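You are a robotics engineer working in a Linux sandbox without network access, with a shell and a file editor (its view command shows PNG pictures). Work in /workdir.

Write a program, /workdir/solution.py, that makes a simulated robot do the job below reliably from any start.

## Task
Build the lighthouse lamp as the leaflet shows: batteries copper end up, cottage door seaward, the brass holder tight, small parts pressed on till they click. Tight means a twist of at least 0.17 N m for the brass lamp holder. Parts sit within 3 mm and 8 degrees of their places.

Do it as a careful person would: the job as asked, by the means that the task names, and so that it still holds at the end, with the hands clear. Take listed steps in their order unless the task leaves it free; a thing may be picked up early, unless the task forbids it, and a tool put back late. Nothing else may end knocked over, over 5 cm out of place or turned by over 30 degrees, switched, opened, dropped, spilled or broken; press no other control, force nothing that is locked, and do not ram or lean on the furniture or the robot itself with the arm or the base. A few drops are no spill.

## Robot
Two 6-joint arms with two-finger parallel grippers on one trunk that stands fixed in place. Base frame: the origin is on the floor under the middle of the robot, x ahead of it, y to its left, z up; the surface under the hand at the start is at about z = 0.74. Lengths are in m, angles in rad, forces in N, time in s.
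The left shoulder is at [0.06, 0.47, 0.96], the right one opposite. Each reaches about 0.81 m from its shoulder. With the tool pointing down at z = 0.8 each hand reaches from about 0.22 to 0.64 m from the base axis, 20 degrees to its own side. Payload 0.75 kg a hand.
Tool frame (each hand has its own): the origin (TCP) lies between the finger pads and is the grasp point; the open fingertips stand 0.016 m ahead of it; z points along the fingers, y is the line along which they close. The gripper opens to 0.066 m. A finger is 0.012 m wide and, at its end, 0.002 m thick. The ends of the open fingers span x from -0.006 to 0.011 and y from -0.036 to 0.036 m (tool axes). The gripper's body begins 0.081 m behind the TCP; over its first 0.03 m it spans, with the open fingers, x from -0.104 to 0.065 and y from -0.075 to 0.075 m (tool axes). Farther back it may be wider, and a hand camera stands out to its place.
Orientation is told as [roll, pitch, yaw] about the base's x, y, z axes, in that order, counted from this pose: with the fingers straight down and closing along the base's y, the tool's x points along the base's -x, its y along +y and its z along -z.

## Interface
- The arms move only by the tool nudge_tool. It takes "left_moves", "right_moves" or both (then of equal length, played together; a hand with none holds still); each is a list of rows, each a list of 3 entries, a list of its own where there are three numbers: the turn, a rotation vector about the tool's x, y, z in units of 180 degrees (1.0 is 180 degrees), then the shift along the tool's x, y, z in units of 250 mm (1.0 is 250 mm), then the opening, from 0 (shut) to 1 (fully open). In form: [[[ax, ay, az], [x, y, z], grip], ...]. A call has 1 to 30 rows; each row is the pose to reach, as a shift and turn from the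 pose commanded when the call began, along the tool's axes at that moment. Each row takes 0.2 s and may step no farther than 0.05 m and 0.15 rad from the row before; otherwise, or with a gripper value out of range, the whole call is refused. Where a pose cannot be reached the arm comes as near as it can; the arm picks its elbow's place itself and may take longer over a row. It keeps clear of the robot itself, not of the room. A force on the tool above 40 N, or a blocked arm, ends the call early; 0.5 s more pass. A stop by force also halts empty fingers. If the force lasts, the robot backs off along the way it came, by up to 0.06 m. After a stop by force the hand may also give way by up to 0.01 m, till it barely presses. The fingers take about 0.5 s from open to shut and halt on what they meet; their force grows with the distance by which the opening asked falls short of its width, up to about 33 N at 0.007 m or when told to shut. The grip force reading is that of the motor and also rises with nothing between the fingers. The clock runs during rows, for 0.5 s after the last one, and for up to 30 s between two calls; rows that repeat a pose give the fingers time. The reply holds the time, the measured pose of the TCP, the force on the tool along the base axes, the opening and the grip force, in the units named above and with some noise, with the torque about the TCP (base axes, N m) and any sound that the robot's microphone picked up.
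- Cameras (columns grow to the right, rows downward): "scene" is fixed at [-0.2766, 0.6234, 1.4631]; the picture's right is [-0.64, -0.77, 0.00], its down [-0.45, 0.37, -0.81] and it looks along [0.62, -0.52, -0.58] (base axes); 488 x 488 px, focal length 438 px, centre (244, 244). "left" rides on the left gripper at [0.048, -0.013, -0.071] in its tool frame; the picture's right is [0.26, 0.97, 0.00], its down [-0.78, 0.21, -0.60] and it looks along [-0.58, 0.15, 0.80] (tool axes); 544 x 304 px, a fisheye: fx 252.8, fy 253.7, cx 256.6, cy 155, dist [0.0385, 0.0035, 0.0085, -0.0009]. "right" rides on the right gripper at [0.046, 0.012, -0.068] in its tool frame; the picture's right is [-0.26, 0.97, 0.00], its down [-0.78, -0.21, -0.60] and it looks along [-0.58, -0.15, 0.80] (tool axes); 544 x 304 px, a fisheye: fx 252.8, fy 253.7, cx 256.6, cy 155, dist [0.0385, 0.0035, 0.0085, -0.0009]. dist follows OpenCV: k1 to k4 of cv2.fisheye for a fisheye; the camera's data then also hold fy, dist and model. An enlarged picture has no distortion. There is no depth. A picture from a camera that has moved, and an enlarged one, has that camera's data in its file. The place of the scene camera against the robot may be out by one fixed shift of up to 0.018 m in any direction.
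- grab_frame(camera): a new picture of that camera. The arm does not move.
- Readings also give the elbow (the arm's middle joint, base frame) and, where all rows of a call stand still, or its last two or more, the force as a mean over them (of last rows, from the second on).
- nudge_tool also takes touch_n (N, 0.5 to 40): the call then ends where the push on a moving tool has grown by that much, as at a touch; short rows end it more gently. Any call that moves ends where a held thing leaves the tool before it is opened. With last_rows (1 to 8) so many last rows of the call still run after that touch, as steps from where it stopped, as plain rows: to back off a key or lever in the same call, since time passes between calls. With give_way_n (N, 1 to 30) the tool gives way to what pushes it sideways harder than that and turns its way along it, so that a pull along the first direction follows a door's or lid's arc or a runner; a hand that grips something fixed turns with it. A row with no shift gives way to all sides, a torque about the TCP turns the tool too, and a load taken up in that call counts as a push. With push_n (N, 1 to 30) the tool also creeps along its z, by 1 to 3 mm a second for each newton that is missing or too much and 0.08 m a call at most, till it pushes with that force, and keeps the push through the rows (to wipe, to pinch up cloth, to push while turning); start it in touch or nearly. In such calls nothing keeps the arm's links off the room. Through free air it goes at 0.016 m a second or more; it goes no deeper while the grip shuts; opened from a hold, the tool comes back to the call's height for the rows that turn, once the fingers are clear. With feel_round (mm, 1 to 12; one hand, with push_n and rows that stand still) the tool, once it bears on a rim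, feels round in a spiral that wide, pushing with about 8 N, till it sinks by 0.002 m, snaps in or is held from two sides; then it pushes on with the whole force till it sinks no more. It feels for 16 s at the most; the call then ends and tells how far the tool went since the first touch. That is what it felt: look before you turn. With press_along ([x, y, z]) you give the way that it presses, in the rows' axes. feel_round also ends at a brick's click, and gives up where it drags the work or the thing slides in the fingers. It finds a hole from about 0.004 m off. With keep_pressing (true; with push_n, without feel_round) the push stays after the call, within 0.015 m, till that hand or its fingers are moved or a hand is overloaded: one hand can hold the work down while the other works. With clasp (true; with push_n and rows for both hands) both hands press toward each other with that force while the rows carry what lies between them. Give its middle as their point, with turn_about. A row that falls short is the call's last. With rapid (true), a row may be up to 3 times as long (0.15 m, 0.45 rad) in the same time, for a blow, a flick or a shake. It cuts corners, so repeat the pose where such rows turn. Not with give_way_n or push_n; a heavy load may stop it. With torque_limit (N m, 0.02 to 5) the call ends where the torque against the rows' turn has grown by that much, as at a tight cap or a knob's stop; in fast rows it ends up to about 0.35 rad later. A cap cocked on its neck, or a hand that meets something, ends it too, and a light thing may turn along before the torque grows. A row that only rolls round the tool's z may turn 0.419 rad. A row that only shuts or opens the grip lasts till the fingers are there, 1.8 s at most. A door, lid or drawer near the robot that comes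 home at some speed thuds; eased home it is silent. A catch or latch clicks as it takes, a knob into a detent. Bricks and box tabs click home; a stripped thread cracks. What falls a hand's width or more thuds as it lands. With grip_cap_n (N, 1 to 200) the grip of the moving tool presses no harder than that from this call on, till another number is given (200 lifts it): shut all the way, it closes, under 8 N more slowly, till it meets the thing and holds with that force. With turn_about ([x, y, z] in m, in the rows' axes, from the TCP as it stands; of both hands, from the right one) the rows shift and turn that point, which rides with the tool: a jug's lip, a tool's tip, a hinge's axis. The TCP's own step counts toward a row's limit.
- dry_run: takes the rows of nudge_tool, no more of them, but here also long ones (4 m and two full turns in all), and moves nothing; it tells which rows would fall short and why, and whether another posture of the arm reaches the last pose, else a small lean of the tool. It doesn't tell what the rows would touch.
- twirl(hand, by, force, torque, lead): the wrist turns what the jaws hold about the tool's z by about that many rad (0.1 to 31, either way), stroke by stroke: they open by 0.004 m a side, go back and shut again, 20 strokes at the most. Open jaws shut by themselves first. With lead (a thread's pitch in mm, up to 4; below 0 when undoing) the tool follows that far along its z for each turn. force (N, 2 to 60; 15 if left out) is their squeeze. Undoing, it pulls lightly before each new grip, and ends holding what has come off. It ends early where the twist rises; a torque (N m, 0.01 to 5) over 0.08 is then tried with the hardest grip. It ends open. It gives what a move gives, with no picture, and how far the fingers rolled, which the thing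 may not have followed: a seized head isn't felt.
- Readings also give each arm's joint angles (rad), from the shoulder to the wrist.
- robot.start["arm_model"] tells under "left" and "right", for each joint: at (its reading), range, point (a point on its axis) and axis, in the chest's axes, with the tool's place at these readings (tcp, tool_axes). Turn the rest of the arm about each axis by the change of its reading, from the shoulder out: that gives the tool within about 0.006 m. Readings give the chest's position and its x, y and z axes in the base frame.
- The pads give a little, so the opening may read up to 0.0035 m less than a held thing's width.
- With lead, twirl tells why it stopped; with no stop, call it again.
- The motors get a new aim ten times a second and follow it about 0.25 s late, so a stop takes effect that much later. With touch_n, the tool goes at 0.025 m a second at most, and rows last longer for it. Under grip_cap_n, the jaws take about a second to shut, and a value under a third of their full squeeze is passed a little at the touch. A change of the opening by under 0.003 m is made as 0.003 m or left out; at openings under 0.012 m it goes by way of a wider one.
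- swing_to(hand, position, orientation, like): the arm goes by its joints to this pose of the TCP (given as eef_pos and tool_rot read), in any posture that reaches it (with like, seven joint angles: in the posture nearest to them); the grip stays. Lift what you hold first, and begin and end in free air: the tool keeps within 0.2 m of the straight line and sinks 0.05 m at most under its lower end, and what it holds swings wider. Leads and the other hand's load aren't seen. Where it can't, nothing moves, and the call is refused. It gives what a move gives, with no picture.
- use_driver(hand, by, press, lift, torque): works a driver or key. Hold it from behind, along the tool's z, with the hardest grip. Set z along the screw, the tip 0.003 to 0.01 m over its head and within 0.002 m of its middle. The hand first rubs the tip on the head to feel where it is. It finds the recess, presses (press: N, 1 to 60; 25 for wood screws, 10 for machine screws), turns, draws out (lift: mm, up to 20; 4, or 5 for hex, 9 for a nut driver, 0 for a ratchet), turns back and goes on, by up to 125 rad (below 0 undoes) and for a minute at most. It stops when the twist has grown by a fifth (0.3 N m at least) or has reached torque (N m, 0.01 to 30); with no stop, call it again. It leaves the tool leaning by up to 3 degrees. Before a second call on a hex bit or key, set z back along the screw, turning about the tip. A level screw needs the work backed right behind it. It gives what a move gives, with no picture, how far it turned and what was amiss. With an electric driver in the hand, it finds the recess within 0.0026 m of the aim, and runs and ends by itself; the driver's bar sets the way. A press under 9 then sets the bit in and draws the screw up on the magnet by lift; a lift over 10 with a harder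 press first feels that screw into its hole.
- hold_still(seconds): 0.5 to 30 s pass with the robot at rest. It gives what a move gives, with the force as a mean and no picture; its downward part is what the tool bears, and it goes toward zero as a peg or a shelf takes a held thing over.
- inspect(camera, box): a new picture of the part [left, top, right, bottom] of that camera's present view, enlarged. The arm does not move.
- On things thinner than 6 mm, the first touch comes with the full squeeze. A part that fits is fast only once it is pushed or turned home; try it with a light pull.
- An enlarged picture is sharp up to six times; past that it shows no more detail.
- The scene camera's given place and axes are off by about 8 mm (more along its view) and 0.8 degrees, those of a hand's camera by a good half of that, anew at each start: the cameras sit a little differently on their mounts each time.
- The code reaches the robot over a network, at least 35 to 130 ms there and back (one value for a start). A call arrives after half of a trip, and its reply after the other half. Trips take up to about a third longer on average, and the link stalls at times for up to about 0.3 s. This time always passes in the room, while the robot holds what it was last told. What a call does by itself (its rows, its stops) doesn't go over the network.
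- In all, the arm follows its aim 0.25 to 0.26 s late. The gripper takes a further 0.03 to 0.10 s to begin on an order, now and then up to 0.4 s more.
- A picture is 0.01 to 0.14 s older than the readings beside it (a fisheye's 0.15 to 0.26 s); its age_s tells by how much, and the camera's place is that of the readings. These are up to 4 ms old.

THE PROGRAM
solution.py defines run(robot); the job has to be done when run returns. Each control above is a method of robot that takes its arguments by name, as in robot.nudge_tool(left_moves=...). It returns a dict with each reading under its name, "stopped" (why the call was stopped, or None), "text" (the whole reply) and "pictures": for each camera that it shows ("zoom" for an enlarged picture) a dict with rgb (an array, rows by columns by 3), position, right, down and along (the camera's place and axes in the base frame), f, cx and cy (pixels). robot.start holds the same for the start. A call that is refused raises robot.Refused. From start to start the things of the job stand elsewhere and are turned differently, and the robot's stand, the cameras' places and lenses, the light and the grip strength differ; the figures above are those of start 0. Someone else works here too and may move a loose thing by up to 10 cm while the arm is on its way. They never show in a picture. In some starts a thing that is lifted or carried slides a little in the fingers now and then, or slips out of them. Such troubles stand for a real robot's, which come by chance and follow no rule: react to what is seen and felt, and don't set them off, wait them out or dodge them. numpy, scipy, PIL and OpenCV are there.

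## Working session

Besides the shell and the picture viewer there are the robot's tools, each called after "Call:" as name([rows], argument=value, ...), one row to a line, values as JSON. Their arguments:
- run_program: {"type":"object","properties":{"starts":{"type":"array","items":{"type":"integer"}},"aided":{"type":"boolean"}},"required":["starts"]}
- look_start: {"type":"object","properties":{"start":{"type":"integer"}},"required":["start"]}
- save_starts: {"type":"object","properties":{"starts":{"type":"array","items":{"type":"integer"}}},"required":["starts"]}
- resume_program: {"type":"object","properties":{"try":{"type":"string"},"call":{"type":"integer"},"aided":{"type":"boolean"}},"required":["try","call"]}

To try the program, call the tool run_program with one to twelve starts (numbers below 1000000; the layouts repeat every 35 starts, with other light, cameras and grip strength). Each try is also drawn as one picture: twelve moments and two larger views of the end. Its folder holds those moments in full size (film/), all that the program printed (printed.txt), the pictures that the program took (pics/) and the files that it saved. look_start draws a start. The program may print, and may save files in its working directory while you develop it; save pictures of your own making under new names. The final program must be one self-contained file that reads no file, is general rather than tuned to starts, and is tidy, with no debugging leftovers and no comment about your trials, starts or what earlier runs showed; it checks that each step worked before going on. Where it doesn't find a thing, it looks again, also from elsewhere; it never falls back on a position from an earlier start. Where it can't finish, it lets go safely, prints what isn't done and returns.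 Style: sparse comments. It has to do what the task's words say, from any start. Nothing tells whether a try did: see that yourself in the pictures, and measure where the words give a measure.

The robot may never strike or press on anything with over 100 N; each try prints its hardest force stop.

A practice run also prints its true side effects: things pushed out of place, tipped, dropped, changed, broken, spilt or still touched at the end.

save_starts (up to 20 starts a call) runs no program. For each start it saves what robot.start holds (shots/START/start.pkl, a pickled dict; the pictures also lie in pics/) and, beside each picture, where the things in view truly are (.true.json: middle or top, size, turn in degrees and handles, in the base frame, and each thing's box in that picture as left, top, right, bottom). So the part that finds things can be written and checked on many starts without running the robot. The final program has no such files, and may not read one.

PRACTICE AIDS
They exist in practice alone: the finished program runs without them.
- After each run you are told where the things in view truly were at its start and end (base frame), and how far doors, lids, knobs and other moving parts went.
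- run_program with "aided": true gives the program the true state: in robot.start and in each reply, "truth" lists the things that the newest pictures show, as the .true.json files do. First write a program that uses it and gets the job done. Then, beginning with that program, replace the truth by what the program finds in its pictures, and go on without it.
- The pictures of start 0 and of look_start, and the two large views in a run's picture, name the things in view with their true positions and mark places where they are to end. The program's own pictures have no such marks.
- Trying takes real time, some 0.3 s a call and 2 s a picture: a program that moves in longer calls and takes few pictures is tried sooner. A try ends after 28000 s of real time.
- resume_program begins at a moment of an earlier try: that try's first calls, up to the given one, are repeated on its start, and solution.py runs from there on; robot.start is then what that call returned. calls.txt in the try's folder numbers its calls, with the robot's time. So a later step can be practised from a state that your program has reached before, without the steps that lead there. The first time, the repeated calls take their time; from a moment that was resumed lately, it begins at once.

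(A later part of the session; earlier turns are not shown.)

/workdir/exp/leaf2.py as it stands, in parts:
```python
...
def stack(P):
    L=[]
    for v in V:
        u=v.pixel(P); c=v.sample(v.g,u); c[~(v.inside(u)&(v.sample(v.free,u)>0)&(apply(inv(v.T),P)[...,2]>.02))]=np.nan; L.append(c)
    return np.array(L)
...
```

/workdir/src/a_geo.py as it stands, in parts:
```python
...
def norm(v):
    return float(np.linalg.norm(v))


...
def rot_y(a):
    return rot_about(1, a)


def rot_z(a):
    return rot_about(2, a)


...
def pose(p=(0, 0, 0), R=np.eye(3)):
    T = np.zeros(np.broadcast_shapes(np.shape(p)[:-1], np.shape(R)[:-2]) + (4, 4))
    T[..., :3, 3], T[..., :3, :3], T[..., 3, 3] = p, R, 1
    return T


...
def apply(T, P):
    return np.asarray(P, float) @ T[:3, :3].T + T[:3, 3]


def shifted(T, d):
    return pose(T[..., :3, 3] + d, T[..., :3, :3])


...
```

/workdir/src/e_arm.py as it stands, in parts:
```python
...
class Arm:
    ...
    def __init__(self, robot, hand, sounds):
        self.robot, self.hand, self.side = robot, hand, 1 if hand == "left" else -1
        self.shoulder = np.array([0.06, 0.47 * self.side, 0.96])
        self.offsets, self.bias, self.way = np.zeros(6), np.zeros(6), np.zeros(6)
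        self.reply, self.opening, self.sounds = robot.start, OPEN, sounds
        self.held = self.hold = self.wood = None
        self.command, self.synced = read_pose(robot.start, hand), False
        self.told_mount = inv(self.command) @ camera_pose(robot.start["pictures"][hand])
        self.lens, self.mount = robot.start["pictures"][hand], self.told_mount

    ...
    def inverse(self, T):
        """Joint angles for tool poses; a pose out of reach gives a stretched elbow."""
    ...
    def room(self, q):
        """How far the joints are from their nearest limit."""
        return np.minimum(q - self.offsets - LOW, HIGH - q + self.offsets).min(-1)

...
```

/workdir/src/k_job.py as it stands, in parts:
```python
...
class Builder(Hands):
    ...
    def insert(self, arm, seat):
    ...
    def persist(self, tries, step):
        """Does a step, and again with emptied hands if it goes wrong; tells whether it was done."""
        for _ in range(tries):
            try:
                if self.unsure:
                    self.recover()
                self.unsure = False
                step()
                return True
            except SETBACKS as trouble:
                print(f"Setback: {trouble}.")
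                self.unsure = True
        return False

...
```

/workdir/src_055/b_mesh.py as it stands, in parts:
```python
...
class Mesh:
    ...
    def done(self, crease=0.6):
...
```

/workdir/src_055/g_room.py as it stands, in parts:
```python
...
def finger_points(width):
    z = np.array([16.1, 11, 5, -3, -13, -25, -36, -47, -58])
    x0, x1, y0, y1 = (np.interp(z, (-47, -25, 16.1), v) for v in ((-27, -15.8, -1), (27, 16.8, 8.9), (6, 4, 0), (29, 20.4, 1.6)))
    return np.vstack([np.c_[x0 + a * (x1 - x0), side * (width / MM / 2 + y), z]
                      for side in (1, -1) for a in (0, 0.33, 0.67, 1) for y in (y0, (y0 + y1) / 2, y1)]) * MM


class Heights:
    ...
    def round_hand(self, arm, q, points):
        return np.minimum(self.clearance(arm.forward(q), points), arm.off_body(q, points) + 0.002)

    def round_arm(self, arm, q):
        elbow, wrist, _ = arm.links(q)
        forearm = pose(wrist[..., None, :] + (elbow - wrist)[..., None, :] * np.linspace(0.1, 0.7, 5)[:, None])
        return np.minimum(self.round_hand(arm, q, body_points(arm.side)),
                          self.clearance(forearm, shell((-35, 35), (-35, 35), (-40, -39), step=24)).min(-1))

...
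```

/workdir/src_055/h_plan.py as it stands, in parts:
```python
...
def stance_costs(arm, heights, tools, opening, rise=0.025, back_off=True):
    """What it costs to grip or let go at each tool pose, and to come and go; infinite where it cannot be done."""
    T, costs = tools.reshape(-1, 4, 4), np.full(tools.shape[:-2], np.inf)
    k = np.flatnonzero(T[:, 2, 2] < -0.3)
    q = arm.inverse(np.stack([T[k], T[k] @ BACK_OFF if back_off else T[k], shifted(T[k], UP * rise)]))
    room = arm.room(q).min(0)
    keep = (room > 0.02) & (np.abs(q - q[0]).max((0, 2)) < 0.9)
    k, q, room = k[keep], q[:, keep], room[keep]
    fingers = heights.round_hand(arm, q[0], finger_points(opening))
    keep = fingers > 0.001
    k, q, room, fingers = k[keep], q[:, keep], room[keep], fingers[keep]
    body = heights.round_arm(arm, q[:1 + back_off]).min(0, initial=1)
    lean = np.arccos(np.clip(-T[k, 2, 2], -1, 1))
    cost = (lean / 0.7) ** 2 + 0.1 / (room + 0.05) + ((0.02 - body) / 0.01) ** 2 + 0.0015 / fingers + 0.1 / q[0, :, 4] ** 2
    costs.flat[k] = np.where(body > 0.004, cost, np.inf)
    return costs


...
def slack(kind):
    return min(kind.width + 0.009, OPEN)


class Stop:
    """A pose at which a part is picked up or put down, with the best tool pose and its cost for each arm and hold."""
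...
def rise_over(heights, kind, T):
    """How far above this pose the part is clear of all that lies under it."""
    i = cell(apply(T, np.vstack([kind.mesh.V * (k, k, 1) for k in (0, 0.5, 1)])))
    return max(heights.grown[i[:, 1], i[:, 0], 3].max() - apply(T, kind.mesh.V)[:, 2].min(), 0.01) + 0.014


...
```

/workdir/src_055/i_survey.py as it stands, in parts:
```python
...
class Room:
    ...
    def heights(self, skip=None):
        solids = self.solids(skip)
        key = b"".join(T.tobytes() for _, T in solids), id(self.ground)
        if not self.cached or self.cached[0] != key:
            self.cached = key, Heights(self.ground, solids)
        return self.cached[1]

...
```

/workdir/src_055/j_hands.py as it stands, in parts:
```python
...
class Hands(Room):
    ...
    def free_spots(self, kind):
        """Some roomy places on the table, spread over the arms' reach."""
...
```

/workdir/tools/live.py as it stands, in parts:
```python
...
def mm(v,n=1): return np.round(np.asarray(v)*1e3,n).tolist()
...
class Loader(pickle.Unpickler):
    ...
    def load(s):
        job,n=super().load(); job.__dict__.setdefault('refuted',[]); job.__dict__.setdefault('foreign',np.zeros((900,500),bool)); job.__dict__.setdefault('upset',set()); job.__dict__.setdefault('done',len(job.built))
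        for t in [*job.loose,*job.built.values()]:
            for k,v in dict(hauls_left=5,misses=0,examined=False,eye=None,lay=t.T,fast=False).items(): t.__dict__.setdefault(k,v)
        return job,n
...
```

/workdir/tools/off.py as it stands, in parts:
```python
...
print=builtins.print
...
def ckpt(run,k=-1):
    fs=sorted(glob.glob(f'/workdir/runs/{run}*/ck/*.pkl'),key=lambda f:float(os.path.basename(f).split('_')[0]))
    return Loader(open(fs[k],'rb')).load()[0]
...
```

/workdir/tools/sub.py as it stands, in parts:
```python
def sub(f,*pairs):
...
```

```bash
cd /workdir && awk '($1>=305 && $1<=335)||($1>=365 && $1<=400)||($1>=468 && $1<=495)' runs/060_start71/log.txt | cut -c1-180; echo; awk '$1>=310 && $1<=335' runs/060_start70/log.txt | cut -c1-180;  echo; awk '$1>=815 && $1<=840' runs/060_start72/log.txt | cut -c1-180; echo; awk '$1>=575 && $1<=600' runs/060_start74/log.txt | cut -c1-180
```

```text
305   base 0.75 297 [-0.7, 1.2, -0.4] [-0.2, -0.2, 0.0]
306     line z 63.5 err [-0.1, 0.0, -0.2] [-0.1, -0.2, 0.2] [-3.0, 4.0, 0.0]
307   hold 0.82 366 w 21.1 [-0.0, 0.0, -0.0] [-0.1, -0.0, 0.0] at [5.6, 1.0, 11.3] lean 19
307   base 0.96 126 [0.3, 0.1, -0.2] [0.1, -0.2, -0.2]
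308     line z 54.5 err [0.9, -0.9, 0.3] [0.1, -0.1, 0.2] [-3.0, 3.0, 1.0]
309     line z 54.0 err [1.5, -1.1, 1.0] [0.2, -0.3, -0.1] [2.0, -3.0, -2.0]
310     line z 53.5 err [0.5, -0.1, 0.4] [0.3, -0.1, -0.1] [4.0, -5.0, -1.0]
311     sink z 47.5 err [1.7, 2.1, 2.2] [-0.0, -0.1, 0.3] [0.0, 1.0, 12.0]
311   ENTER 0 True [1.7, 2.1, 5.2] [-0.0, -0.1, 0.3] [0.0, 1.0, 12.0]
312     line z 44.7 err [1.8, 2.1, 5.0] [0.0, -0.0, 0.0] [-5.0, 8.0, 12.0]
313     sink z 44.7 err [2.9, 1.0, 4.6] [0.1, -0.2, -0.0] [-3.0, 6.0, 11.0]
314     sink z 44.3 err [2.9, 2.6, 2.9] [0.3, -0.3, 0.2] [0.0, 2.0, 9.0]
315     press 4 z 47.2 err [2.8, 2.5, 0.0] [0.3, -0.3, 0.2] [1.0, 0.0, 10.0] w 20.7
316     press 8 z 47.2 err [3.0, 2.4, -0.1] [0.1, -0.0, 0.0] [2.0, 0.0, 13.0] w 20.7
317     press 12 z 47.1 err [3.0, 2.6, -0.0] [0.1, -0.0, 0.1] [1.0, 1.0, 16.0] w 20.7
318     press 16 z 47.1 err [0.9, 3.3, -6.6] [0.4, 0.4, 0.5] [1.0, 0.0, 12.0] w 19.1
319     press 1 z 40.5 err [-0.0, -0.2, 0.1] [-0.1, 0.0, -0.0] [-2.0, 2.0, 1.0] w 18.7
320   hold 0.51 256 w 18.7 [-1.4, -0.2, -3.3] [-0.4, 2.1, -0.5] at [4.2, 0.8, 8.0] lean 20
320   HOME True 0.5 []
323   SEATED boat 0.53 [0.5, 4.1, 5.0] [-0.4, 0.9, 3.1] []
323   TROUBLE in advance : the boat is not seen in its place
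323 PRINT Setback: the boat is not seen in its place.
327   base 0.85 701 [-0.3, -1.0, 0.5] [-0.1, -0.1, 0.0]
329   SEATED boat 0.26 [0.3, 0.6, 1.6] [1.4, 0.9, 3.1] []
331   SEATED boat 0.36 [1.7, 1.6, 2.2] [1.9, 0.2, 0.9] []
331 PLAN boat [368.0, 103.0, 776.0] 5 left lean 3 halt None 0.0s
333   refit boat 0.58 [0.8, 3.5, -0.3] [-2.1, -0.4, 1.7] up [-0.12 -0.03  0.99]
335     settled after 0 [0.4, 0.1, -0.1]
365     press 24 z 40.6 err [-1.1, 2.2, -0.0] [0.3, 0.4, 0.4] [-3.0, 4.0, 29.0] w 18.4
366     press 1 z 40.6 err [-0.4, -0.3, 0.3] [-0.0, 0.2, -0.0] [-1.0, 2.0, 2.0] w 18.4
367   hold 0.55 246 w 18.4 [-2.3, 0.1, -2.2] [-1.4, 4.1, -0.7] at [6.3, 1.1, 1.8] lean 27
367   HOME False 5.0 []
368     line z 58.4 err [-0.0, 1.0, 1.6] [0.2, 0.1, -0.1] [0.0, -0.0, -2.0]
369   hold 0.83 337 w 18.4 [-0.0, 0.1, -2.3] [0.8, 13.6, 0.5] at [6.3, 1.2, -0.5] lean 26
369   base 0.91 109 [-0.0, -0.1, -0.2] [0.0, -0.1, -0.0]
370     line z 46.1 err [-0.5, -0.1, 1.8] [-0.1, 0.1, -0.2] [-4.0, 5.0, 1.0]
371     sink z 39.1 err [0.6, -1.6, 1.0] [-0.3, 0.1, -0.1] [2.0, -4.0, 9.0]
371   ENTER 2 True [0.7, -0.9, 4.0] [-0.3, 0.1, -0.1] [2.0, -4.0, 9.0]
372     press 4 z 40.0 err [0.7, -0.7, 0.0] [-0.4, -0.0, -0.2] [3.0, -4.0, 9.0] w 18.2
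373     press 8 z 40.1 err [0.7, -0.6, -0.0] [-0.5, -0.1, -0.2] [4.0, -7.0, 13.0] w 18.2
374     press 12 z 40.1 err [0.6, -0.6, -0.1] [-0.5, -0.2, -0.1] [4.0, -6.0, 15.0] w 18.2
375     press 1 z 40.0 err [-0.0, -1.4, 0.8] [-0.3, 0.3, 0.0] [-4.0, 7.0, 1.0] w 18.2
376   hold 0.84 295 w 18.2 [-1.2, 0.1, -0.9] [-0.7, 4.1, 0.4] at [5.1, 1.3, -1.3] lean 43
376   HOME False 7.0 []
377     line z 55.1 err [-0.1, -0.7, -0.4] [-0.1, 0.3, -0.0] [3.0, -4.0, -2.0]
378   hold 0.86 277 w 18.2 [0.2, -0.0, 0.2] [0.2, 1.2, -0.0] at [5.3, 1.2, -1.1] lean 44
378   base 0.79 104 [0.2, 0.5, -0.2] [0.1, -0.3, -0.0]
379    REPLY nudge_tool None left hand out of reach, approached as far as the arm can: row 2 (row 2: joint 2 at its end (1 is at the shoulder); short by 0.003 m and 0.035 rad)
379   TROUBLE in line : the left arm was held up
379   TROUBLE in enter : the left arm was held up
379   TROUBLE in advance : the left arm was held up
379 PRINT Setback: the left arm was held up.
381     line z 75.5 err [-0.5, 0.2, 0.8] [-0.2, 0.1, -0.0] [3.0, -5.0, -2.0]
381   UNLOAD boat w 18.2
383     line z 24.6 err [-2.0, 0.3, -0.9] [-0.1, 0.2, -0.1] [0.0, 0.0, 1.0]
384     line z 18.6 err [-1.2, -0.3, -0.1] [0.1, 0.4, -0.0] [-3.0, 0.0, 2.0]
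389   base 0.85 681 [-0.4, -1.0, -0.1] [-0.0, -0.0, 0.1]
389 PLAN boat [390.0, 468.0, 753.0] 7 left lean 1 halt None 0.0s
391   refit boat 0.93 [-1.3, 2.3, -2.2] [4.7, 7.8, 0.8] up [0.04 0.01 1.  ]
394     settled after 1 [0.2, -0.1, -0.6]
397     line z 47.6 err [-2.5, -1.0, 0.1] [-0.2, 0.5, 0.3] [0.0, -0.0, -3.0]
398   hold 0.77 352 w 20.9 [2.2, 1.1, 0.5] [0.7, 1.7, -0.1] at [7.3, 1.1, 11.1] lean 10
400   hold 0.77 343 w 20.9 [0.1, -0.0, -0.0] [0.3, 0.6, -0.0] at [7.4, 1.1, 11.1] lean 10
470     line z 44.2 err [-1.3, -0.1, -0.2] [0.0, 0.2, 0.0] [5.0, 3.0, -3.0]
471   hold 0.96 653 w 55.1 [0.2, 2.6, 0.6] [-0.4, 0.1, 0.2] at [4.4, 2.6, 9.1] lean 39
473   hold 0.95 652 w 55.1 [0.1, 0.0, 0.0] [-0.0, 0.1, -0.0] at [4.4, 2.6, 9.1] lean 38
474   base 0.62 112 [-0.9, 2.4, -1.1] [0.1, -0.2, -0.3]
475     line z 115.6 err [1.8, -0.4, 0.1] [0.1, -0.0, -0.1] [-5.0, -6.0, -0.0]
476   hold 0.94 645 w 55.1 [-0.0, -0.0, -0.0] [0.0, -0.0, -0.0] at [4.4, 2.6, 9.1] lean 38
476   base 0.78 63 [-0.1, -0.2, -1.0] [0.1, -0.1, -0.1]
477     line z 108.3 err [0.1, -0.6, -0.7] [-0.4, -0.0, 0.2] [5.0, 7.0, -2.0]
478   ENTER 0 True [0.1, -1.0, 3.8] [-0.3, 0.3, 0.2] [-6.0, -7.0, 2.0]
479     press 4 z 100.0 err [-0.8, 0.4, -2.0] [0.1, 0.2, 0.2] [4.0, 5.0, 8.0] w 55.1
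480     press 8 z 98.0 err [-1.0, 0.4, -0.1] [-0.1, 0.1, -0.2] [2.0, 2.0, 11.0] w 55.1
481     press 12 z 97.9 err [-1.1, 0.5, -0.0] [-0.1, 0.1, -0.3] [1.0, 1.0, 15.0] w 55.1
482     press 1 z 97.9 err [0.1, -0.3, 0.1] [-0.1, 0.2, -0.1] [-2.0, -3.0, 4.0] w 55.1
483   hold 0.57 356 w 55.1 [-0.2, -0.6, 2.1] [0.5, -8.3, -1.3] at [4.2, 1.9, 11.2] lean 38
483   HOME True 0.7 []
486   SEATED roof 0.92 [0.2, 0.8, 2.6] [6.0, -0.0, -0.6] []
486   TROUBLE in advance : the roof is not seen in its place
486 PRINT Setback: the roof is not seen in its place.
490   base 0.83 418 [0.3, -2.5, -0.4] [0.1, 0.0, 0.4]
492   SEATED roof 0.94 [0.2, 5.1, 3.6] [5.5, -0.3, -1.3] []
494   SEATED roof 0.97 [0.1, 3.9, 3.2] [5.6, -0.0, -1.2] []
494 PLAN roof [433.0, 105.0, 835.0] 6 left lean 2 halt None 0.0s

310     line z 120.1 err [1.3, -0.4, 2.1] [0.1, -0.2, -0.2] [6.0, 7.0, -1.0]
311     line z 111.1 err [1.4, 1.1, 4.5] [0.2, -0.4, -0.3] [6.0, 7.0, -1.0]
312   hold 0.6 533 w 49.3 [-0.8, 0.9, 6.5] [0.8, 1.0, -0.2] at [4.9, 0.0, 21.9] lean 10
312   base 0.86 148 [0.2, 0.3, 0.2] [0.2, -0.3, 0.1]
313     line z 109.6 err [-0.7, 1.2, 0.2] [0.4, 0.0, 0.2] [6.0, 7.0, -1.0]
314   ENTER 0 True [-1.0, 0.5, 10.6] [0.0, 0.3, -0.1] [-5.0, -6.0, -0.0]
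315     line z 95.0 err [-0.6, 0.0, -1.5] [-0.2, 0.1, 0.1] [2.0, 1.0, -2.0]
316     press 4 z 93.5 err [-0.2, -2.4, -3.4] [-0.3, 0.3, -0.0] [3.0, 4.0, 8.0] w 49.3
317     press 8 z 90.1 err [0.2, -2.4, -0.1] [-0.4, 0.6, -0.1] [-5.0, -7.0, 13.0] w 49.3
318     press 1 z 90.0 err [-0.1, 0.1, 0.4] [-0.1, 0.2, -0.1] [-5.0, -6.0, -0.0] w 49.3
319   hold 0.98 736 w 49.3 [2.9, -0.0, -1.1] [-0.1, 0.3, 0.4] at [7.9, 0.0, 20.8] lean 12
319   HOME True 1.5 []
321   TROUBLE in line : the right arm cannot reach
321   TROUBLE in advance : the right arm cannot reach
321 PRINT Setback: the right arm cannot reach.
325   base 0.87 593 [-1.3, 0.2, -0.8] [0.0, -0.1, -0.1]
327   SEATED cottage 0.93 [-0.5, 0.9, 1.7] [0.2, -0.3, -0.4] []
328 CHECKPOINT 6 cottage t 608.4
328 PLAN roof [296.0, -183.0, 759.0] 0 right lean 8 halt None 0.0s
330   refit roof 0.93 [0.7, -1.6, 0.4] [-0.1, -0.1, -0.1] up [ 0. -0.  1.]
334     settled after 2 [-0.0, 1.1, -0.6]

815   hold 0.95 578 w 40.9 [-0.1, 0.0, -0.1] [-0.3, -0.2, -0.4] at [4.0, 0.6, 5.1] lean 23
815   HOME True 0.6 []
818   SEATED glass 0.94 [-1.2, 0.6, 0.5] [0.1, -0.1, 0.0] []
819 CHECKPOINT 17 glass t 1429.0
819 PLAN dome [264.0, 240.0, 759.0] 0 left lean 22 halt None 0.3s
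821   refit dome 0.97 [0.1, -0.9, -0.0] [-0.1, -0.0, -0.0] up [ 0. -0.  1.]
824     settled after 1 [0.3, 0.6, -0.2]
827    REPLY nudge_tool stopped in row 6 (left hand): the held thing left the tool; the commanded pose is now the measured one stopped in row 6 (left hand): the held thing left the
827   TROUBLE in line : the left arm was held up
827   TROUBLE in advance : the left arm was held up
827 PRINT Setback: the left arm was held up.
830   base 0.92 221 [0.3, -0.3, -0.3] [-0.1, -0.1, 0.0]
832   SEATED glass 0.96 [-2.2, 1.2, 1.1] [0.1, -0.1, -0.0] []
834   SOUGHT [('dome', [263.0, 235.0, 759.0], 0, np.float64(0.97))] missing []
836   refit dome 0.95 [-0.1, -0.7, -0.1] [-0.2, -0.0, 0.0] up [-0.  0.  1.]
836 PLAN dome [263.0, 234.0, 759.0] 0 left lean 22 halt None 0.2s
839   refit dome 0.97 [-0.2, 0.2, 0.0] [-0.2, -0.1, -0.0] up [0. 0. 1.]

576   hold 0.97 842 w 55.0 [-0.0, -0.0, 0.0] [0.0, -0.0, 0.0] at [1.4, 0.5, 6.2] lean 7
577   base 0.9 178 [-0.2, 0.2, 0.3] [-0.1, -0.0, -0.1]
578     line z 192.8 err [-0.2, 2.0, -0.5] [0.3, 0.2, 0.1] [-3.0, 3.0, -1.0]
579   hold 0.97 840 w 55.0 [0.0, -0.0, -0.0] [0.0, 0.0, -0.1] at [1.4, 0.5, 6.2] lean 7
579   base 0.87 128 [0.1, -0.2, 0.3] [-0.1, -0.1, 0.0]
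580     line z 183.8 err [-0.4, 0.7, -0.9] [-0.1, 0.3, -0.2] [1.0, -0.0, 1.0]
581     sink z 176.8 err [-2.4, 0.1, -3.2] [0.3, 0.5, 0.2] [-1.0, 0.0, 0.0]
581   ENTER 0 True [-2.4, 0.1, 15.2] [0.3, 0.5, 0.2] [-1.0, 0.0, 0.0]
582     line z 168.5 err [-1.9, -0.7, -3.4] [-0.1, 0.3, -0.1] [1.0, -2.0, 1.0]
583     line z 160.2 err [-0.8, -0.9, 2.5] [-0.2, 0.0, 0.0] [-1.0, -0.0, 8.0]
584     press 4 z 162.7 err [-1.3, -0.7, -1.2] [0.1, -0.1, -0.1] [0.0, -1.0, 5.0] w 54.7
585     press 8 z 161.5 err [-1.5, -0.7, -0.5] [0.2, -0.1, -0.2] [0.0, -2.0, 8.0] w 54.7
586     press 12 z 161.0 err [-2.1, -0.5, -2.1] [0.2, -0.0, -0.3] [1.0, -2.0, 11.0] w 54.7
587     press 1 z 158.9 err [-0.1, -0.1, 0.1] [0.0, -0.0, 0.0] [3.0, -2.0, 5.0] w 54.7
588   hold 0.95 804 w 54.7 [-1.1, 0.2, -1.1] [2.8, 5.1, -0.7] at [0.3, 0.7, 5.1] lean 7
588   HOME True 1.8 []
591   SEATED gallery 0.94 [-0.8, 1.9, 1.5] [5.3, -0.3, -0.0] []
591   TROUBLE in advance : the gallery is not seen in its place
591 PRINT Setback: the gallery is not seen in its place.
593   base 0.75 234 [-0.1, -0.4, 0.1] [-0.2, 0.0, -0.1]
595   SEATED gallery 0.96 [-0.6, 2.0, 2.1] [5.2, -0.5, -0.0] []
597   SEATED gallery 0.94 [-0.8, 2.8, 1.9] [5.3, -0.2, -0.0] []
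597 PLAN gallery [426.0, 159.0, 889.0] 5 left lean 2 halt None 0.3s
599   refit gallery 0.94 [-0.1, -0.4, -0.4] [-0.1, -0.1, -0.0] up [ 0.09 -0.    1.  ]
```

```bash
cd /workdir && cat runs/04[4-7]_*/log.txt runs/055_*/log.txt runs/060_*/log.txt | grep "PRINT Setback" | sed 's/.*Setback: //; s/the \(left\|right\) arm/ARM/; s/the [a-z]*\( [0-9][0-9]\)\? /X /' | sort | uniq -c | sort -rn; ls -d runs/04[4-7]_* runs/055_* runs/060_* | wc -l; grep -c "cannot be set down" runs/04[4-7]_*/log.txt runs/055_*/log.txt | grep -v ":0"; grep -h "REPLY.*out of reach" runs/04[4-7]_*/log.txt runs/055_*/log.txt runs/060_*/log.txt | cut -c1-220
```

```text
     56 X is not where it was.
     49 X has moved.
     41 X is not to be found.
     27 X cannot be brought to its place.
     21 tossed.
     12 X is not seen in its place.
     11 X cannot be set down as it is held.
      7 ARM was held up.
      6 X was missed.
      4 the cottage's ends are out of sight.
      2 ARM cannot reach.
      1 the cottage's ends cannot be told apart.
52
runs/044_start29/log.txt:22
379    REPLY nudge_tool None left hand out of reach, approached as far as the arm can: row 2 (row 2: joint 2 at its end (1 is at the shoulder); short by 0.003 m and 0.035 rad)
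```

```bash
cd /workdir && cat > exp/margin.py <<'E'
"""how marginal are the planned goal stances, and how often does a slightly different hold make them infeasible"""
import sys; sys.path.insert(0,'/workdir/tools')
from off import *
rng=np.random.default_rng(0)
for run in sys.argv[1:]:
    n=len(glob.glob(f'/workdir/runs/{run}*/ck/*.pkl')); out=[]
    for k in range(n-1):
        j=ckpt(run,k); seat=SEATS[j.done]
        if seat in j.built: continue
        goal=j.goal(seat); c=[t for t in j.loose if t.kind is seat.kind]
        if not c: continue
        th=min(c,key=lambda t:norm(t.middle-goal[:3,3])); leg=live._plan(j.arms,j.heights(th),th,goal,lambda:j.free_spots(seat.kind))
        if leg is None or leg[2] is not None: continue
        arm,tool,_=leg; H=j.heights(th); kind=th.kind; hold=inv(tool)@th.T; rise=rise_over(H,kind,goal); bad=0
        for _ in range(12):
            g=pose(apply(hold,kind.grip)); h=shifted(g@pose(R=rot_y(rng.normal()*.02))@inv(g)@hold,rng.normal(size=3)*(.0012,.0008,.0015))
            bad+=not any(np.isfinite(Stop([arm],H,kind,shifted(goal,UP*l),h[None],slack(kind),rise,False).costs[0,0]) for l in (0,.0015,.003))
        s=Stop([arm],H,kind,goal,hold[None],slack(kind),rise,False); T=s.tools[0,0]; q=arm.inverse(np.stack([T,shifted(T,UP*rise)]))
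        if bad: out.append((kind.name,arm.hand,bad,round(s.costs[0,0],1),'room',round(arm.room(q).min(),3),'fingers',mm(H.round_hand(arm,q[0],finger_points(slack(kind)))),'body',mm(H.round_arm(arm,q[0]))))
    print(run,out)
E
time python3 exp/margin.py 060_start59 060_start65 060_start68 060_start69 060_start70 060_start71 060_start72 060_start73 060_start74
```

```text
060_start59 [('ring 59', 'right', 1, np.float64(3.3), 'room', np.float64(0.152), 'fingers', 1.5, 'body', 13.0)]
060_start65 [('holder', 'left', 2, np.float64(0.9), 'room', np.float64(0.173), 'fingers', 5.400000095367432, 'body', 20.0)]
060_start68 []
060_start69 []
060_start70 []
060_start71 [('bulb', 'right', 5, np.float64(4.0), 'room', np.float64(0.083), 'fingers', 3.0, 'body', 20.0)]
060_start72 []
060_start73 [('ring 47', 'left', 1, np.float64(1.0), 'room', np.float64(0.157), 'fingers', 5.400000095367432, 'body', 20.0)]
060_start74 []
real	1m11.601s
user	1m7.318s
sys	0m3.590s
```

```bash
cd /workdir && python3 - <<'E'
import sys; sys.path.insert(0,'tools')
from sub import sub
sub('e_arm.py','''        self.offsets, self.bias, self.way = np.zeros(6), np.zeros(6), np.zeros(6)
''','''        self.offsets, self.bias, self.way, self.shunned = np.zeros(6), np.zeros(6), np.zeros(6), np.zeros(3)
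''')
sub('h_plan.py','''    costs.flat[k] = np.where(body > 0.004, cost, np.inf)''','''    costs.flat[k] = np.where(body > 0.004, cost + np.maximum(T[k, :3, 0] @ arm.shunned, 0), np.inf)''')
sub('k_job.py','''        """Does a step, and again with emptied hands if it goes wrong; tells whether it was done."""
        for _ in range(tries):
            try:''','''        """Does a step, and again with emptied hands if it goes wrong, later ones from other sides; tells whether it was done."""
        for attempt in range(tries):
            for arm in self.arms:
                arm.shunned = rot_z(2.4 * attempt)[0] * min(attempt, 5) * (attempt > 1)
            try:''','later ones from other sides','and then from other sides')
E
sed -i "s/        for t in \[\*job.loose,\*job.built.values()\]:/        [a.__dict__.setdefault('shunned',np.zeros(3)) for a in job.arms]\n&/" tools/live.py; python3 tools/build.py; grep -n "other sides" src/k_job.py; cmp solution.py tools/both.py
```

```text
2027 lines, longest 157
345:        """Does a step, and again with emptied hands if it goes wrong, and then from other sides; tells whether it was done."""
```

Call:
run_program(starts=[75,77,78,79,80,81,82,83,84])

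```text
start 75: the program ran to its end; ended at 1618 s after 927 calls; force stops 0; side effects: none; picture: runs/061_start75/film.png
truly, at the start (base frame, m): tower ring middle [0.578, 0.216, 0.754], turned -131.0 degrees; tower ring middle [0.377, 0.156, 0.754], turned -157.0 degrees; tower ring middle [0.583, 0.453, 0.754], turned 66.0 degrees; tower ring middle [0.587, 0.07, 0.754], turned 157.0 degrees; tower ring middle [0.41, 0.391, 0.754], turned -137.0 degrees; night light battery middle [0.609, -0.175, 0.765], turned 6.0 degrees; night light battery middle [0.624, -0.037, 0.765], turned -112.0 degrees; night light battery middle [0.491, -0.136, 0.765], turned 5.0 degrees; lighthouse gallery middle [0.419, 0.28, 0.749], turned -107.0 degrees; lantern glass middle [0.577, 0.358, 0.767], turned 84.0 degrees; lantern dome middle [0.279, 0.259, 0.759], turned -160.0 degrees; toy cottage middle [0.312, -0.139, 0.769], turned 87.0 degrees; cottage roof middle [0.534, -0.437, 0.758], turned 163.0 degrees; brass lamp holder middle [0.356, -0.051, 0.751], turned 97.0 degrees; night light bulb middle [0.578, -0.062, 0.748], turned 15.0 degrees; brass finial middle [0.25, 0.052, 0.747], turned 131.0 degrees
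truly, at the end (base frame, m): tower ring middle [0.473, 0.06, 0.782], turned 100.0 degrees; tower ring middle [0.472, 0.06, 0.804], turned 57.0 degrees; tower ring middle [0.472, 0.061, 0.826], turned 70.0 degrees; tower ring middle [0.471, 0.061, 0.848], turned 116.0 degrees; tower ring middle [0.471, 0.061, 0.87], turned 79.0 degrees; night light battery middle [0.486, -0.063, 0.787], turned 61.0 degrees; night light battery middle [0.486, -0.041, 0.787], turned -55.0 degrees; night light battery middle [0.484, -0.02, 0.787], turned -42.0 degrees; lighthouse gallery middle [0.472, 0.061, 0.887], turned 109.0 degrees; lantern glass middle [0.472, 0.061, 0.917], turned -28.0 degrees; lantern dome middle [0.471, 0.061, 0.956], turned -55.0 degrees; toy cottage middle [0.485, -0.041, 0.791], turned -86.0 degrees; cottage roof middle [0.484, -0.04, 0.832], turned -86.0 degrees; brass lamp holder middle [0.473, 0.06, 0.901], turned 54.0 degrees; night light bulb middle [0.473, 0.06, 0.919], turned -75.0 degrees; brass finial middle [0.471, 0.061, 0.977], turned 178.0 degrees

start 77: the program ran to its end; ended at 1826 s after 986 calls; force stops 0; side effects: none; picture: runs/061_start77/film.png
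truly, at the start (base frame, m): tower ring middle [0.401, 0.565, 0.754], turned 170.0 degrees; tower ring middle [0.316, 0.051, 0.754], turned 86.0 degrees; tower ring middle [0.463, 0.446, 0.754], turned 94.0 degrees; tower ring middle [0.275, 0.396, 0.754], turned -179.0 degrees; tower ring middle [0.308, 0.236, 0.754], turned 122.0 degrees; night light battery middle [0.644, -0.048, 0.765], turned -98.0 degrees; night light battery middle [0.344, -0.207, 0.765], turned -21.0 degrees; night light battery middle [0.267, -0.173, 0.765], turned 25.0 degrees; lighthouse gallery middle [0.593, 0.396, 0.749], turned -162.0 degrees; lantern glass middle [0.488, 0.323, 0.767], turned -17.0 degrees; lantern dome middle [0.408, 0.27, 0.759], turned 99.0 degrees; toy cottage middle [0.448, -0.117, 0.769], turned -105.0 degrees; cottage roof middle [0.459, -0.291, 0.758], turned 43.0 degrees; brass lamp holder middle [0.588, 0.138, 0.751], turned 64.0 degrees; night light bulb middle [0.54, -0.037, 0.748], turned 79.0 degrees; brass finial middle [0.606, 0.272, 0.747], turned -64.0 degrees
truly, at the end (base frame, m): tower ring middle [0.474, 0.16, 0.782], turned 143.0 degrees; tower ring middle [0.474, 0.161, 0.804], turned 86.0 degrees; tower ring middle [0.473, 0.161, 0.826], turned -123.0 degrees; tower ring middle [0.473, 0.161, 0.848], turned -135.0 degrees; tower ring middle [0.473, 0.161, 0.87], turned -167.0 degrees; night light battery middle [0.482, 0.057, 0.787], turned 114.0 degrees; lighthouse gallery middle [0.474, 0.16, 0.887], turned 141.0 degrees; lantern glass middle [0.473, 0.16, 0.917], turned 83.0 degrees; lantern dome middle [0.472, 0.16, 0.956], turned -23.0 degrees; toy cottage middle [0.482, 0.057, 0.791], turned -89.0 degrees; cottage roof middle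 [0.481, 0.057, 0.832], turned -89.0 degrees; brass lamp holder middle [0.474, 0.16, 0.901], turned -124.0 degrees; night light bulb middle [0.474, 0.16, 0.919], turned -161.0 degrees; brass finial middle [0.472, 0.16, 0.977], turned 66.0 degrees; toy buoy middle [0.411, 0.115, 0.777], turned -92.0 degrees; chimney pot middle [0.481, 0.057, 0.853], turned -173.0 degrees

start 78: the program ran to its end; ended at 1913 s after 1090 calls; force stops 0; side effects: none; picture: runs/061_start78/film.png
truly, at the start (base frame, m): tower ring middle [0.524, 0.337, 0.754], turned -3.0 degrees; tower ring middle [0.416, 0.341, 0.754], turned -67.0 degrees; tower ring middle [0.324, 0.477, 0.754], turned -21.0 degrees; tower ring middle [0.337, 0.323, 0.754], turned 77.0 degrees; tower ring middle [0.339, 0.17, 0.754], turned 86.0 degrees; night light battery middle [0.636, -0.298, 0.765], turned -162.0 degrees; night light battery middle [0.324, -0.31, 0.765], turned 75.0 degrees; night light battery middle [0.62, -0.333, 0.765], turned -58.0 degrees; lighthouse gallery middle [0.52, 0.153, 0.749], turned 1.0 degrees; lantern glass middle [0.594, 0.177, 0.767], turned -41.0 degrees; lantern dome middle [0.516, 0.414, 0.759], turned -98.0 degrees; toy cottage middle [0.264, -0.317, 0.769], turned -99.0 degrees; cottage roof middle [0.442, -0.445, 0.758], turned -59.0 degrees; brass lamp holder middle [0.423, 0.164, 0.751], turned -163.0 degrees; night light bulb middle [0.369, -0.359, 0.748], turned -99.0 degrees; brass finial middle [0.629, -0.103, 0.747], turned -68.0 degrees
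truly, at the end (base frame, m): tower ring middle [0.475, 0.058, 0.782], turned -164.0 degrees; tower ring middle [0.474, 0.058, 0.804], turned -69.0 degrees; tower ring middle [0.474, 0.059, 0.826], turned -14.0 degrees; tower ring middle [0.473, 0.058, 0.848], turned 161.0 degrees; tower ring middle [0.474, 0.058, 0.87], turned -168.0 degrees; lighthouse gallery middle [0.474, 0.058, 0.887], turned 116.0 degrees; lantern glass middle [0.473, 0.059, 0.917], turned -64.0 degrees; lantern dome middle [0.473, 0.059, 0.956], turned 106.0 degrees; toy cottage middle [0.483, -0.044, 0.791], turned -88.0 degrees; cottage roof middle [0.483, -0.043, 0.832], turned -88.0 degrees; brass lamp holder middle [0.475, 0.058, 0.901], turned -94.0 degrees; night light bulb middle [0.475, 0.058, 0.919], turned -114.0 degrees; brass finial middle [0.473, 0.059, 0.977], turned 175.0 degrees; toy buoy middle [0.412, 0.012, 0.777], turned -143.0 degrees; chimney pot middle [0.483, -0.043, 0.853], turned -21.0 degrees; toy boat middle [0.417, -0.05, 0.773], turned 92.0 degrees

start 79: the program ran to its end; ended at 1609 s after 891 calls; force stops 0; side effects: none; picture: runs/061_start79/film.png
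truly, at the start (base frame, m): tower ring middle [0.346, 0.387, 0.754], turned -48.0 degrees; tower ring middle [0.284, 0.125, 0.754], turned 177.0 degrees; tower ring middle [0.428, 0.608, 0.754], turned 67.0 degrees; tower ring middle [0.518, 0.464, 0.754], turned -114.0 degrees; tower ring middle [0.496, 0.294, 0.754], turned 84.0 degrees; night light battery middle [0.618, 0.094, 0.765], turned 15.0 degrees; night light battery middle [0.299, -0.238, 0.765], turned 156.0 degrees; night light battery middle [0.282, 0.064, 0.765], turned -11.0 degrees; lighthouse gallery middle [0.3, 0.594, 0.749], turned 40.0 degrees; lantern glass middle [0.573, 0.575, 0.767], turned -44.0 degrees; lantern dome middle [0.328, 0.289, 0.759], turned 60.0 degrees; toy cottage middle [0.705, -0.168, 0.769], turned 108.0 degrees; cottage roof middle [0.482, -0.362, 0.758], turned 39.0 degrees; brass lamp holder middle [0.621, 0.346, 0.751], turned 163.0 degrees; night light bulb middle [0.444, -0.15, 0.748], turned 32.0 degrees; brass finial middle [0.367, 0.521, 0.747], turned 149.0 degrees
truly, at the end (base frame, m): tower ring middle [0.482, 0.157, 0.782], turned -21.0 degrees; tower ring middle [0.482, 0.156, 0.804], turned -147.0 degrees; tower ring middle [0.482, 0.157, 0.826], turned -126.0 degrees; tower ring middle [0.482, 0.157, 0.848], turned -115.0 degrees; tower ring middle [0.482, 0.157, 0.87], turned -108.0 degrees; night light battery middle [0.484, 0.056, 0.787], turned 53.0 degrees; lighthouse gallery middle [0.482, 0.157, 0.887], turned -67.0 degrees; lantern glass middle [0.483, 0.158, 0.917], turned -97.0 degrees; lantern dome middle [0.484, 0.158, 0.956], turned 179.0 degrees; toy cottage middle [0.485, 0.054, 0.791], turned -91.0 degrees; cottage roof middle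 [0.485, 0.054, 0.832], turned -91.0 degrees; brass lamp holder middle [0.482, 0.157, 0.901], turned -174.0 degrees; night light bulb middle [0.482, 0.157, 0.919], turned -158.0 degrees; brass finial middle [0.484, 0.158, 0.977], turned -142.0 degrees; toy buoy middle [0.417, 0.115, 0.777], turned -86.0 degrees; toy boat middle [0.418, 0.053, 0.773], turned 88.0 degrees

start 80: the program ran to its end; ended at 1622 s after 929 calls; force stops 0; side effects: none; picture: runs/061_start80/film.png
truly, at the start (base frame, m): tower ring middle [0.32, 0.129, 0.754], turned 31.0 degrees; tower ring middle [0.34, 0.393, 0.754], turned 1.0 degrees; tower ring middle [0.604, 0.224, 0.754], turned 53.0 degrees; tower ring middle [0.356, 0.221, 0.754], turned -149.0 degrees; tower ring middle [0.26, 0.221, 0.754], turned -56.0 degrees; night light battery middle [0.423, -0.217, 0.765], turned -63.0 degrees; night light battery middle [0.404, -0.348, 0.765], turned 163.0 degrees; night light battery middle [0.567, -0.404, 0.765], turned -171.0 degrees; lighthouse gallery middle [0.539, -0.047, 0.749], turned 138.0 degrees; lantern glass middle [0.312, 0.321, 0.767], turned -104.0 degrees; lantern dome middle [0.405, 0.32, 0.759], turned -10.0 degrees; toy cottage middle [0.292, -0.251, 0.769], turned -82.0 degrees; cottage roof middle [0.254, -0.4, 0.758], turned 87.0 degrees; brass lamp holder middle [0.229, -0.043, 0.751], turned -81.0 degrees; night light bulb middle [0.481, -0.47, 0.748], turned 140.0 degrees; brass finial middle [0.442, 0.229, 0.747], turned -23.0 degrees
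truly, at the end (base frame, m): tower ring middle [0.428, 0.008, 0.782], turned 83.0 degrees; tower ring middle [0.429, 0.009, 0.804], turned -10.0 degrees; tower ring middle [0.429, 0.009, 0.826], turned 41.0 degrees; tower ring middle [0.428, 0.009, 0.848], turned -59.0 degrees; tower ring middle [0.429, 0.009, 0.87], turned 53.0 degrees; night light battery middle [0.436, -0.073, 0.787], turned -95.0 degrees; night light battery middle [0.436, -0.095, 0.787], turned -65.0 degrees; lighthouse gallery middle [0.429, 0.008, 0.887], turned -174.0 degrees; lantern glass middle [0.428, 0.009, 0.917], turned -13.0 degrees; lantern dome middle [0.428, 0.009, 0.956], turned 76.0 degrees; toy cottage middle [0.436, -0.094, 0.791], turned -89.0 degrees; cottage roof middle [0.435, -0.094, 0.832], turned 91.0 degrees; brass lamp holder middle [0.429, 0.008, 0.901], turned 157.0 degrees; night light bulb middle [0.429, 0.008, 0.919], turned -168.0 degrees; brass finial middle [0.428, 0.009, 0.977], turned 59.0 degrees; toy buoy middle [0.365, -0.038, 0.777], turned -163.0 degrees

start 81: the program ran to its end; ended at 1637 s after 907 calls; force stops 0; side effects: none; picture: runs/061_start81/film.png
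truly, at the start (base frame, m): tower ring middle [0.544, 0.111, 0.754], turned -47.0 degrees; tower ring middle [0.264, 0.314, 0.754], turned -96.0 degrees; tower ring middle [0.455, 0.468, 0.754], turned -137.0 degrees; tower ring middle [0.323, 0.151, 0.754], turned -72.0 degrees; tower ring middle [0.298, 0.443, 0.754], turned -63.0 degrees; night light battery middle [0.335, -0.308, 0.765], turned 177.0 degrees; night light battery middle [0.599, -0.154, 0.765], turned -139.0 degrees; night light battery middle [0.253, -0.191, 0.765], turned 101.0 degrees; lighthouse gallery middle [0.24, 0.013, 0.749], turned 129.0 degrees; lantern glass middle [0.51, 0.231, 0.767], turned 7.0 degrees; lantern dome middle [0.243, 0.121, 0.759], turned -34.0 degrees; toy cottage middle [0.403, -0.19, 0.769], turned -118.0 degrees; cottage roof middle [0.618, -0.386, 0.758], turned -121.0 degrees; brass lamp holder middle [0.362, 0.495, 0.751], turned 51.0 degrees; night light bulb middle [0.52, -0.075, 0.748], turned 13.0 degrees; brass finial middle [0.345, 0.258, 0.747], turned -25.0 degrees
truly, at the end (base frame, m): tower ring middle [0.427, 0.06, 0.782], turned -63.0 degrees; tower ring middle [0.426, 0.061, 0.804], turned -34.0 degrees; tower ring middle [0.426, 0.062, 0.826], turned 112.0 degrees; tower ring middle [0.426, 0.061, 0.848], turned 152.0 degrees; tower ring middle [0.426, 0.061, 0.87], turned 105.0 degrees; night light battery middle [0.435, -0.021, 0.787], turned -130.0 degrees; lighthouse gallery middle [0.426, 0.06, 0.887], turned -109.0 degrees; lantern glass middle [0.426, 0.06, 0.917], turned -94.0 degrees; lantern dome middle [0.425, 0.06, 0.956], turned 87.0 degrees; toy cottage middle [0.436, -0.043, 0.791], turned -88.0 degrees; cottage roof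 middle [0.435, -0.043, 0.832], turned -88.0 degrees; brass lamp holder middle [0.427, 0.059, 0.901], turned -136.0 degrees; night light bulb middle [0.427, 0.059, 0.919], turned -59.0 degrees; brass finial middle [0.425, 0.06, 0.977], turned 73.0 degrees; toy buoy middle [0.364, 0.013, 0.777], turned 155.0 degrees; chimney pot middle [0.435, -0.043, 0.853], turned 157.0 degrees

start 82: the program ran to its end; ended at 1621 s after 896 calls; force stops 0; side effects: none; picture: runs/061_start82/film.png
truly, at the start (base frame, m): tower ring middle [0.488, 0.326, 0.754], turned -64.0 degrees; tower ring middle [0.255, 0.191, 0.754], turned 150.0 degrees; tower ring middle [0.58, 0.505, 0.754], turned -77.0 degrees; tower ring middle [0.487, 0.411, 0.754], turned -75.0 degrees; tower ring middle [0.386, 0.375, 0.754], turned -2.0 degrees; night light battery middle [0.422, -0.182, 0.765], turned -53.0 degrees; night light battery middle [0.688, -0.208, 0.765], turned -50.0 degrees; night light battery middle [0.449, -0.027, 0.765], turned 102.0 degrees; lighthouse gallery middle [0.407, 0.456, 0.749], turned 107.0 degrees; lantern glass middle [0.269, 0.345, 0.767], turned 92.0 degrees; lantern dome middle [0.328, 0.654, 0.759], turned 179.0 degrees; toy cottage middle [0.26, 0.053, 0.769], turned -110.0 degrees; cottage roof middle [0.314, -0.151, 0.758], turned 116.0 degrees; brass lamp holder middle [0.321, 0.494, 0.751], turned 156.0 degrees; night light bulb middle [0.6, -0.213, 0.748], turned 68.0 degrees; brass finial middle [0.499, 0.01, 0.747], turned 68.0 degrees
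truly, at the end (base frame, m): tower ring middle [0.427, 0.206, 0.782], turned -48.0 degrees; tower ring middle [0.427, 0.206, 0.804], turned 142.0 degrees; tower ring middle [0.427, 0.205, 0.826], turned -104.0 degrees; tower ring middle [0.427, 0.205, 0.848], turned 30.0 degrees; tower ring middle [0.427, 0.205, 0.87], turned 132.0 degrees; night light battery middle [0.433, 0.127, 0.787], turned -174.0 degrees; lighthouse gallery middle [0.427, 0.205, 0.887], turned -157.0 degrees; lantern glass middle [0.426, 0.206, 0.917], turned -96.0 degrees; lantern dome middle [0.426, 0.207, 0.956], turned -22.0 degrees; toy cottage middle [0.433, 0.104, 0.791], turned -90.0 degrees; cottage roof middle [0.433, 0.103, 0.832], turned -90.0 degrees; brass lamp holder middle [0.428, 0.206, 0.901], turned -71.0 degrees; brass finial middle [0.426, 0.207, 0.977], turned -137.0 degrees; toy buoy middle [0.364, 0.162, 0.777], turned -91.0 degrees; chimney pot middle [0.433, 0.103, 0.853], turned -174.0 degrees; toy boat middle [0.367, 0.1, 0.773], turned -89.0 degrees

start 83: the program ran to its end; ended at 1514 s after 862 calls; force stops 0; side effects: none; picture: runs/061_start83/film.png
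truly, at the start (base frame, m): tower ring middle [0.405, 0.264, 0.754], turned -40.0 degrees; tower ring middle [0.341, 0.064, 0.754], turned -38.0 degrees; tower ring middle [0.242, 0.193, 0.754], turned -129.0 degrees; tower ring middle [0.32, 0.198, 0.754], turned -171.0 degrees; tower ring middle [0.232, 0.069, 0.754], turned 50.0 degrees; night light battery middle [0.368, -0.399, 0.765], turned 145.0 degrees; night light battery middle [0.441, -0.492, 0.765], turned 160.0 degrees; night light battery middle [0.549, -0.199, 0.765], turned -161.0 degrees; lighthouse gallery middle [0.535, 0.116, 0.749], turned 59.0 degrees; lantern glass middle [0.433, 0.133, 0.767], turned 133.0 degrees; lantern dome middle [0.271, 0.394, 0.759], turned -106.0 degrees; toy cottage middle [0.4, -0.306, 0.769], turned -14.0 degrees; cottage roof middle [0.241, -0.281, 0.758], turned 154.0 degrees; brass lamp holder middle [0.225, 0.263, 0.751], turned 2.0 degrees; night light bulb middle [0.274, -0.163, 0.748], turned 15.0 degrees; brass finial middle [0.303, -0.03, 0.747], turned -51.0 degrees
truly, at the end (base frame, m): tower ring middle [0.425, -0.043, 0.782], turned -19.0 degrees; tower ring middle [0.425, -0.042, 0.804], turned -159.0 degrees; tower ring middle [0.425, -0.042, 0.826], turned -27.0 degrees; tower ring middle [0.425, -0.041, 0.848], turned -57.0 degrees; tower ring middle [0.425, -0.041, 0.87], turned -163.0 degrees; lighthouse gallery middle [0.425, -0.042, 0.887], turned 87.0 degrees; lantern glass middle [0.424, -0.041, 0.917], turned 33.0 degrees; lantern dome middle [0.425, -0.04, 0.956], turned -23.0 degrees; toy cottage middle [0.432, -0.145, 0.791], turned -89.0 degrees; cottage roof middle [0.433, -0.145, 0.832], turned 90.0 degrees; brass lamp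 holder middle [0.425, -0.043, 0.901], turned 119.0 degrees; night light bulb middle [0.425, -0.043, 0.919], turned 170.0 degrees; brass finial middle [0.425, -0.04, 0.977], turned 65.0 degrees; toy buoy middle [0.362, -0.088, 0.777], turned 163.0 degrees; chimney pot middle [0.433, -0.145, 0.853], turned -85.0 degrees; toy boat middle [0.366, -0.15, 0.773], turned 90.0 degrees

start 84: the program ran to its end; ended at 1596 s after 862 calls; force stops 0; side effects: none; picture: runs/061_start84/film.png
truly, at the start (base frame, m): tower ring middle [0.37, 0.175, 0.754], turned -90.0 degrees; tower ring middle [0.249, -0.107, 0.754], turned -15.0 degrees; tower ring middle [0.214, 0.144, 0.754], turned -61.0 degrees; tower ring middle [0.54, 0.043, 0.754], turned -96.0 degrees; tower ring middle [0.524, 0.294, 0.754], turned 109.0 degrees; night light battery middle [0.393, -0.368, 0.765], turned 124.0 degrees; night light battery middle [0.266, -0.289, 0.765], turned 141.0 degrees; night light battery middle [0.61, -0.199, 0.765], turned 120.0 degrees; lighthouse gallery middle [0.547, 0.378, 0.749], turned -76.0 degrees; lantern glass middle [0.248, 0.301, 0.767], turned 80.0 degrees; lantern dome middle [0.338, 0.342, 0.759], turned 94.0 degrees; toy cottage middle [0.38, -0.183, 0.769], turned -59.0 degrees; cottage roof middle [0.697, -0.318, 0.758], turned 71.0 degrees; brass lamp holder middle [0.583, 0.244, 0.751], turned -24.0 degrees; night light bulb middle [0.481, -0.39, 0.748], turned -6.0 degrees; brass finial middle [0.549, 0.144, 0.747], turned 53.0 degrees
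truly, at the end (base frame, m): tower ring middle [0.428, 0.059, 0.782], turned -65.0 degrees; tower ring middle [0.428, 0.06, 0.804], turned 178.0 degrees; tower ring middle [0.427, 0.061, 0.826], turned 159.0 degrees; tower ring middle [0.427, 0.061, 0.848], turned -26.0 degrees; tower ring middle [0.427, 0.061, 0.87], turned -178.0 degrees; night light battery middle [0.435, -0.021, 0.787], turned 158.0 degrees; lighthouse gallery middle [0.427, 0.06, 0.887], turned 95.0 degrees; lantern glass middle [0.427, 0.061, 0.917], turned -156.0 degrees; lantern dome middle [0.426, 0.062, 0.956], turned -62.0 degrees; toy cottage middle [0.436, -0.042, 0.791], turned -88.0 degrees; cottage roof middle [0.435, -0.042, 0.832], turned 92.0 degrees; brass lamp holder middle [0.427, 0.059, 0.901], turned -24.0 degrees; brass finial middle [0.426, 0.062, 0.977], turned 72.0 degrees; toy buoy middle [0.365, 0.013, 0.777], turned -134.0 degrees; chimney pot middle [0.435, -0.042, 0.853], turned 156.0 degrees; toy boat middle [0.37, -0.048, 0.773], turned -88.0 degrees
```

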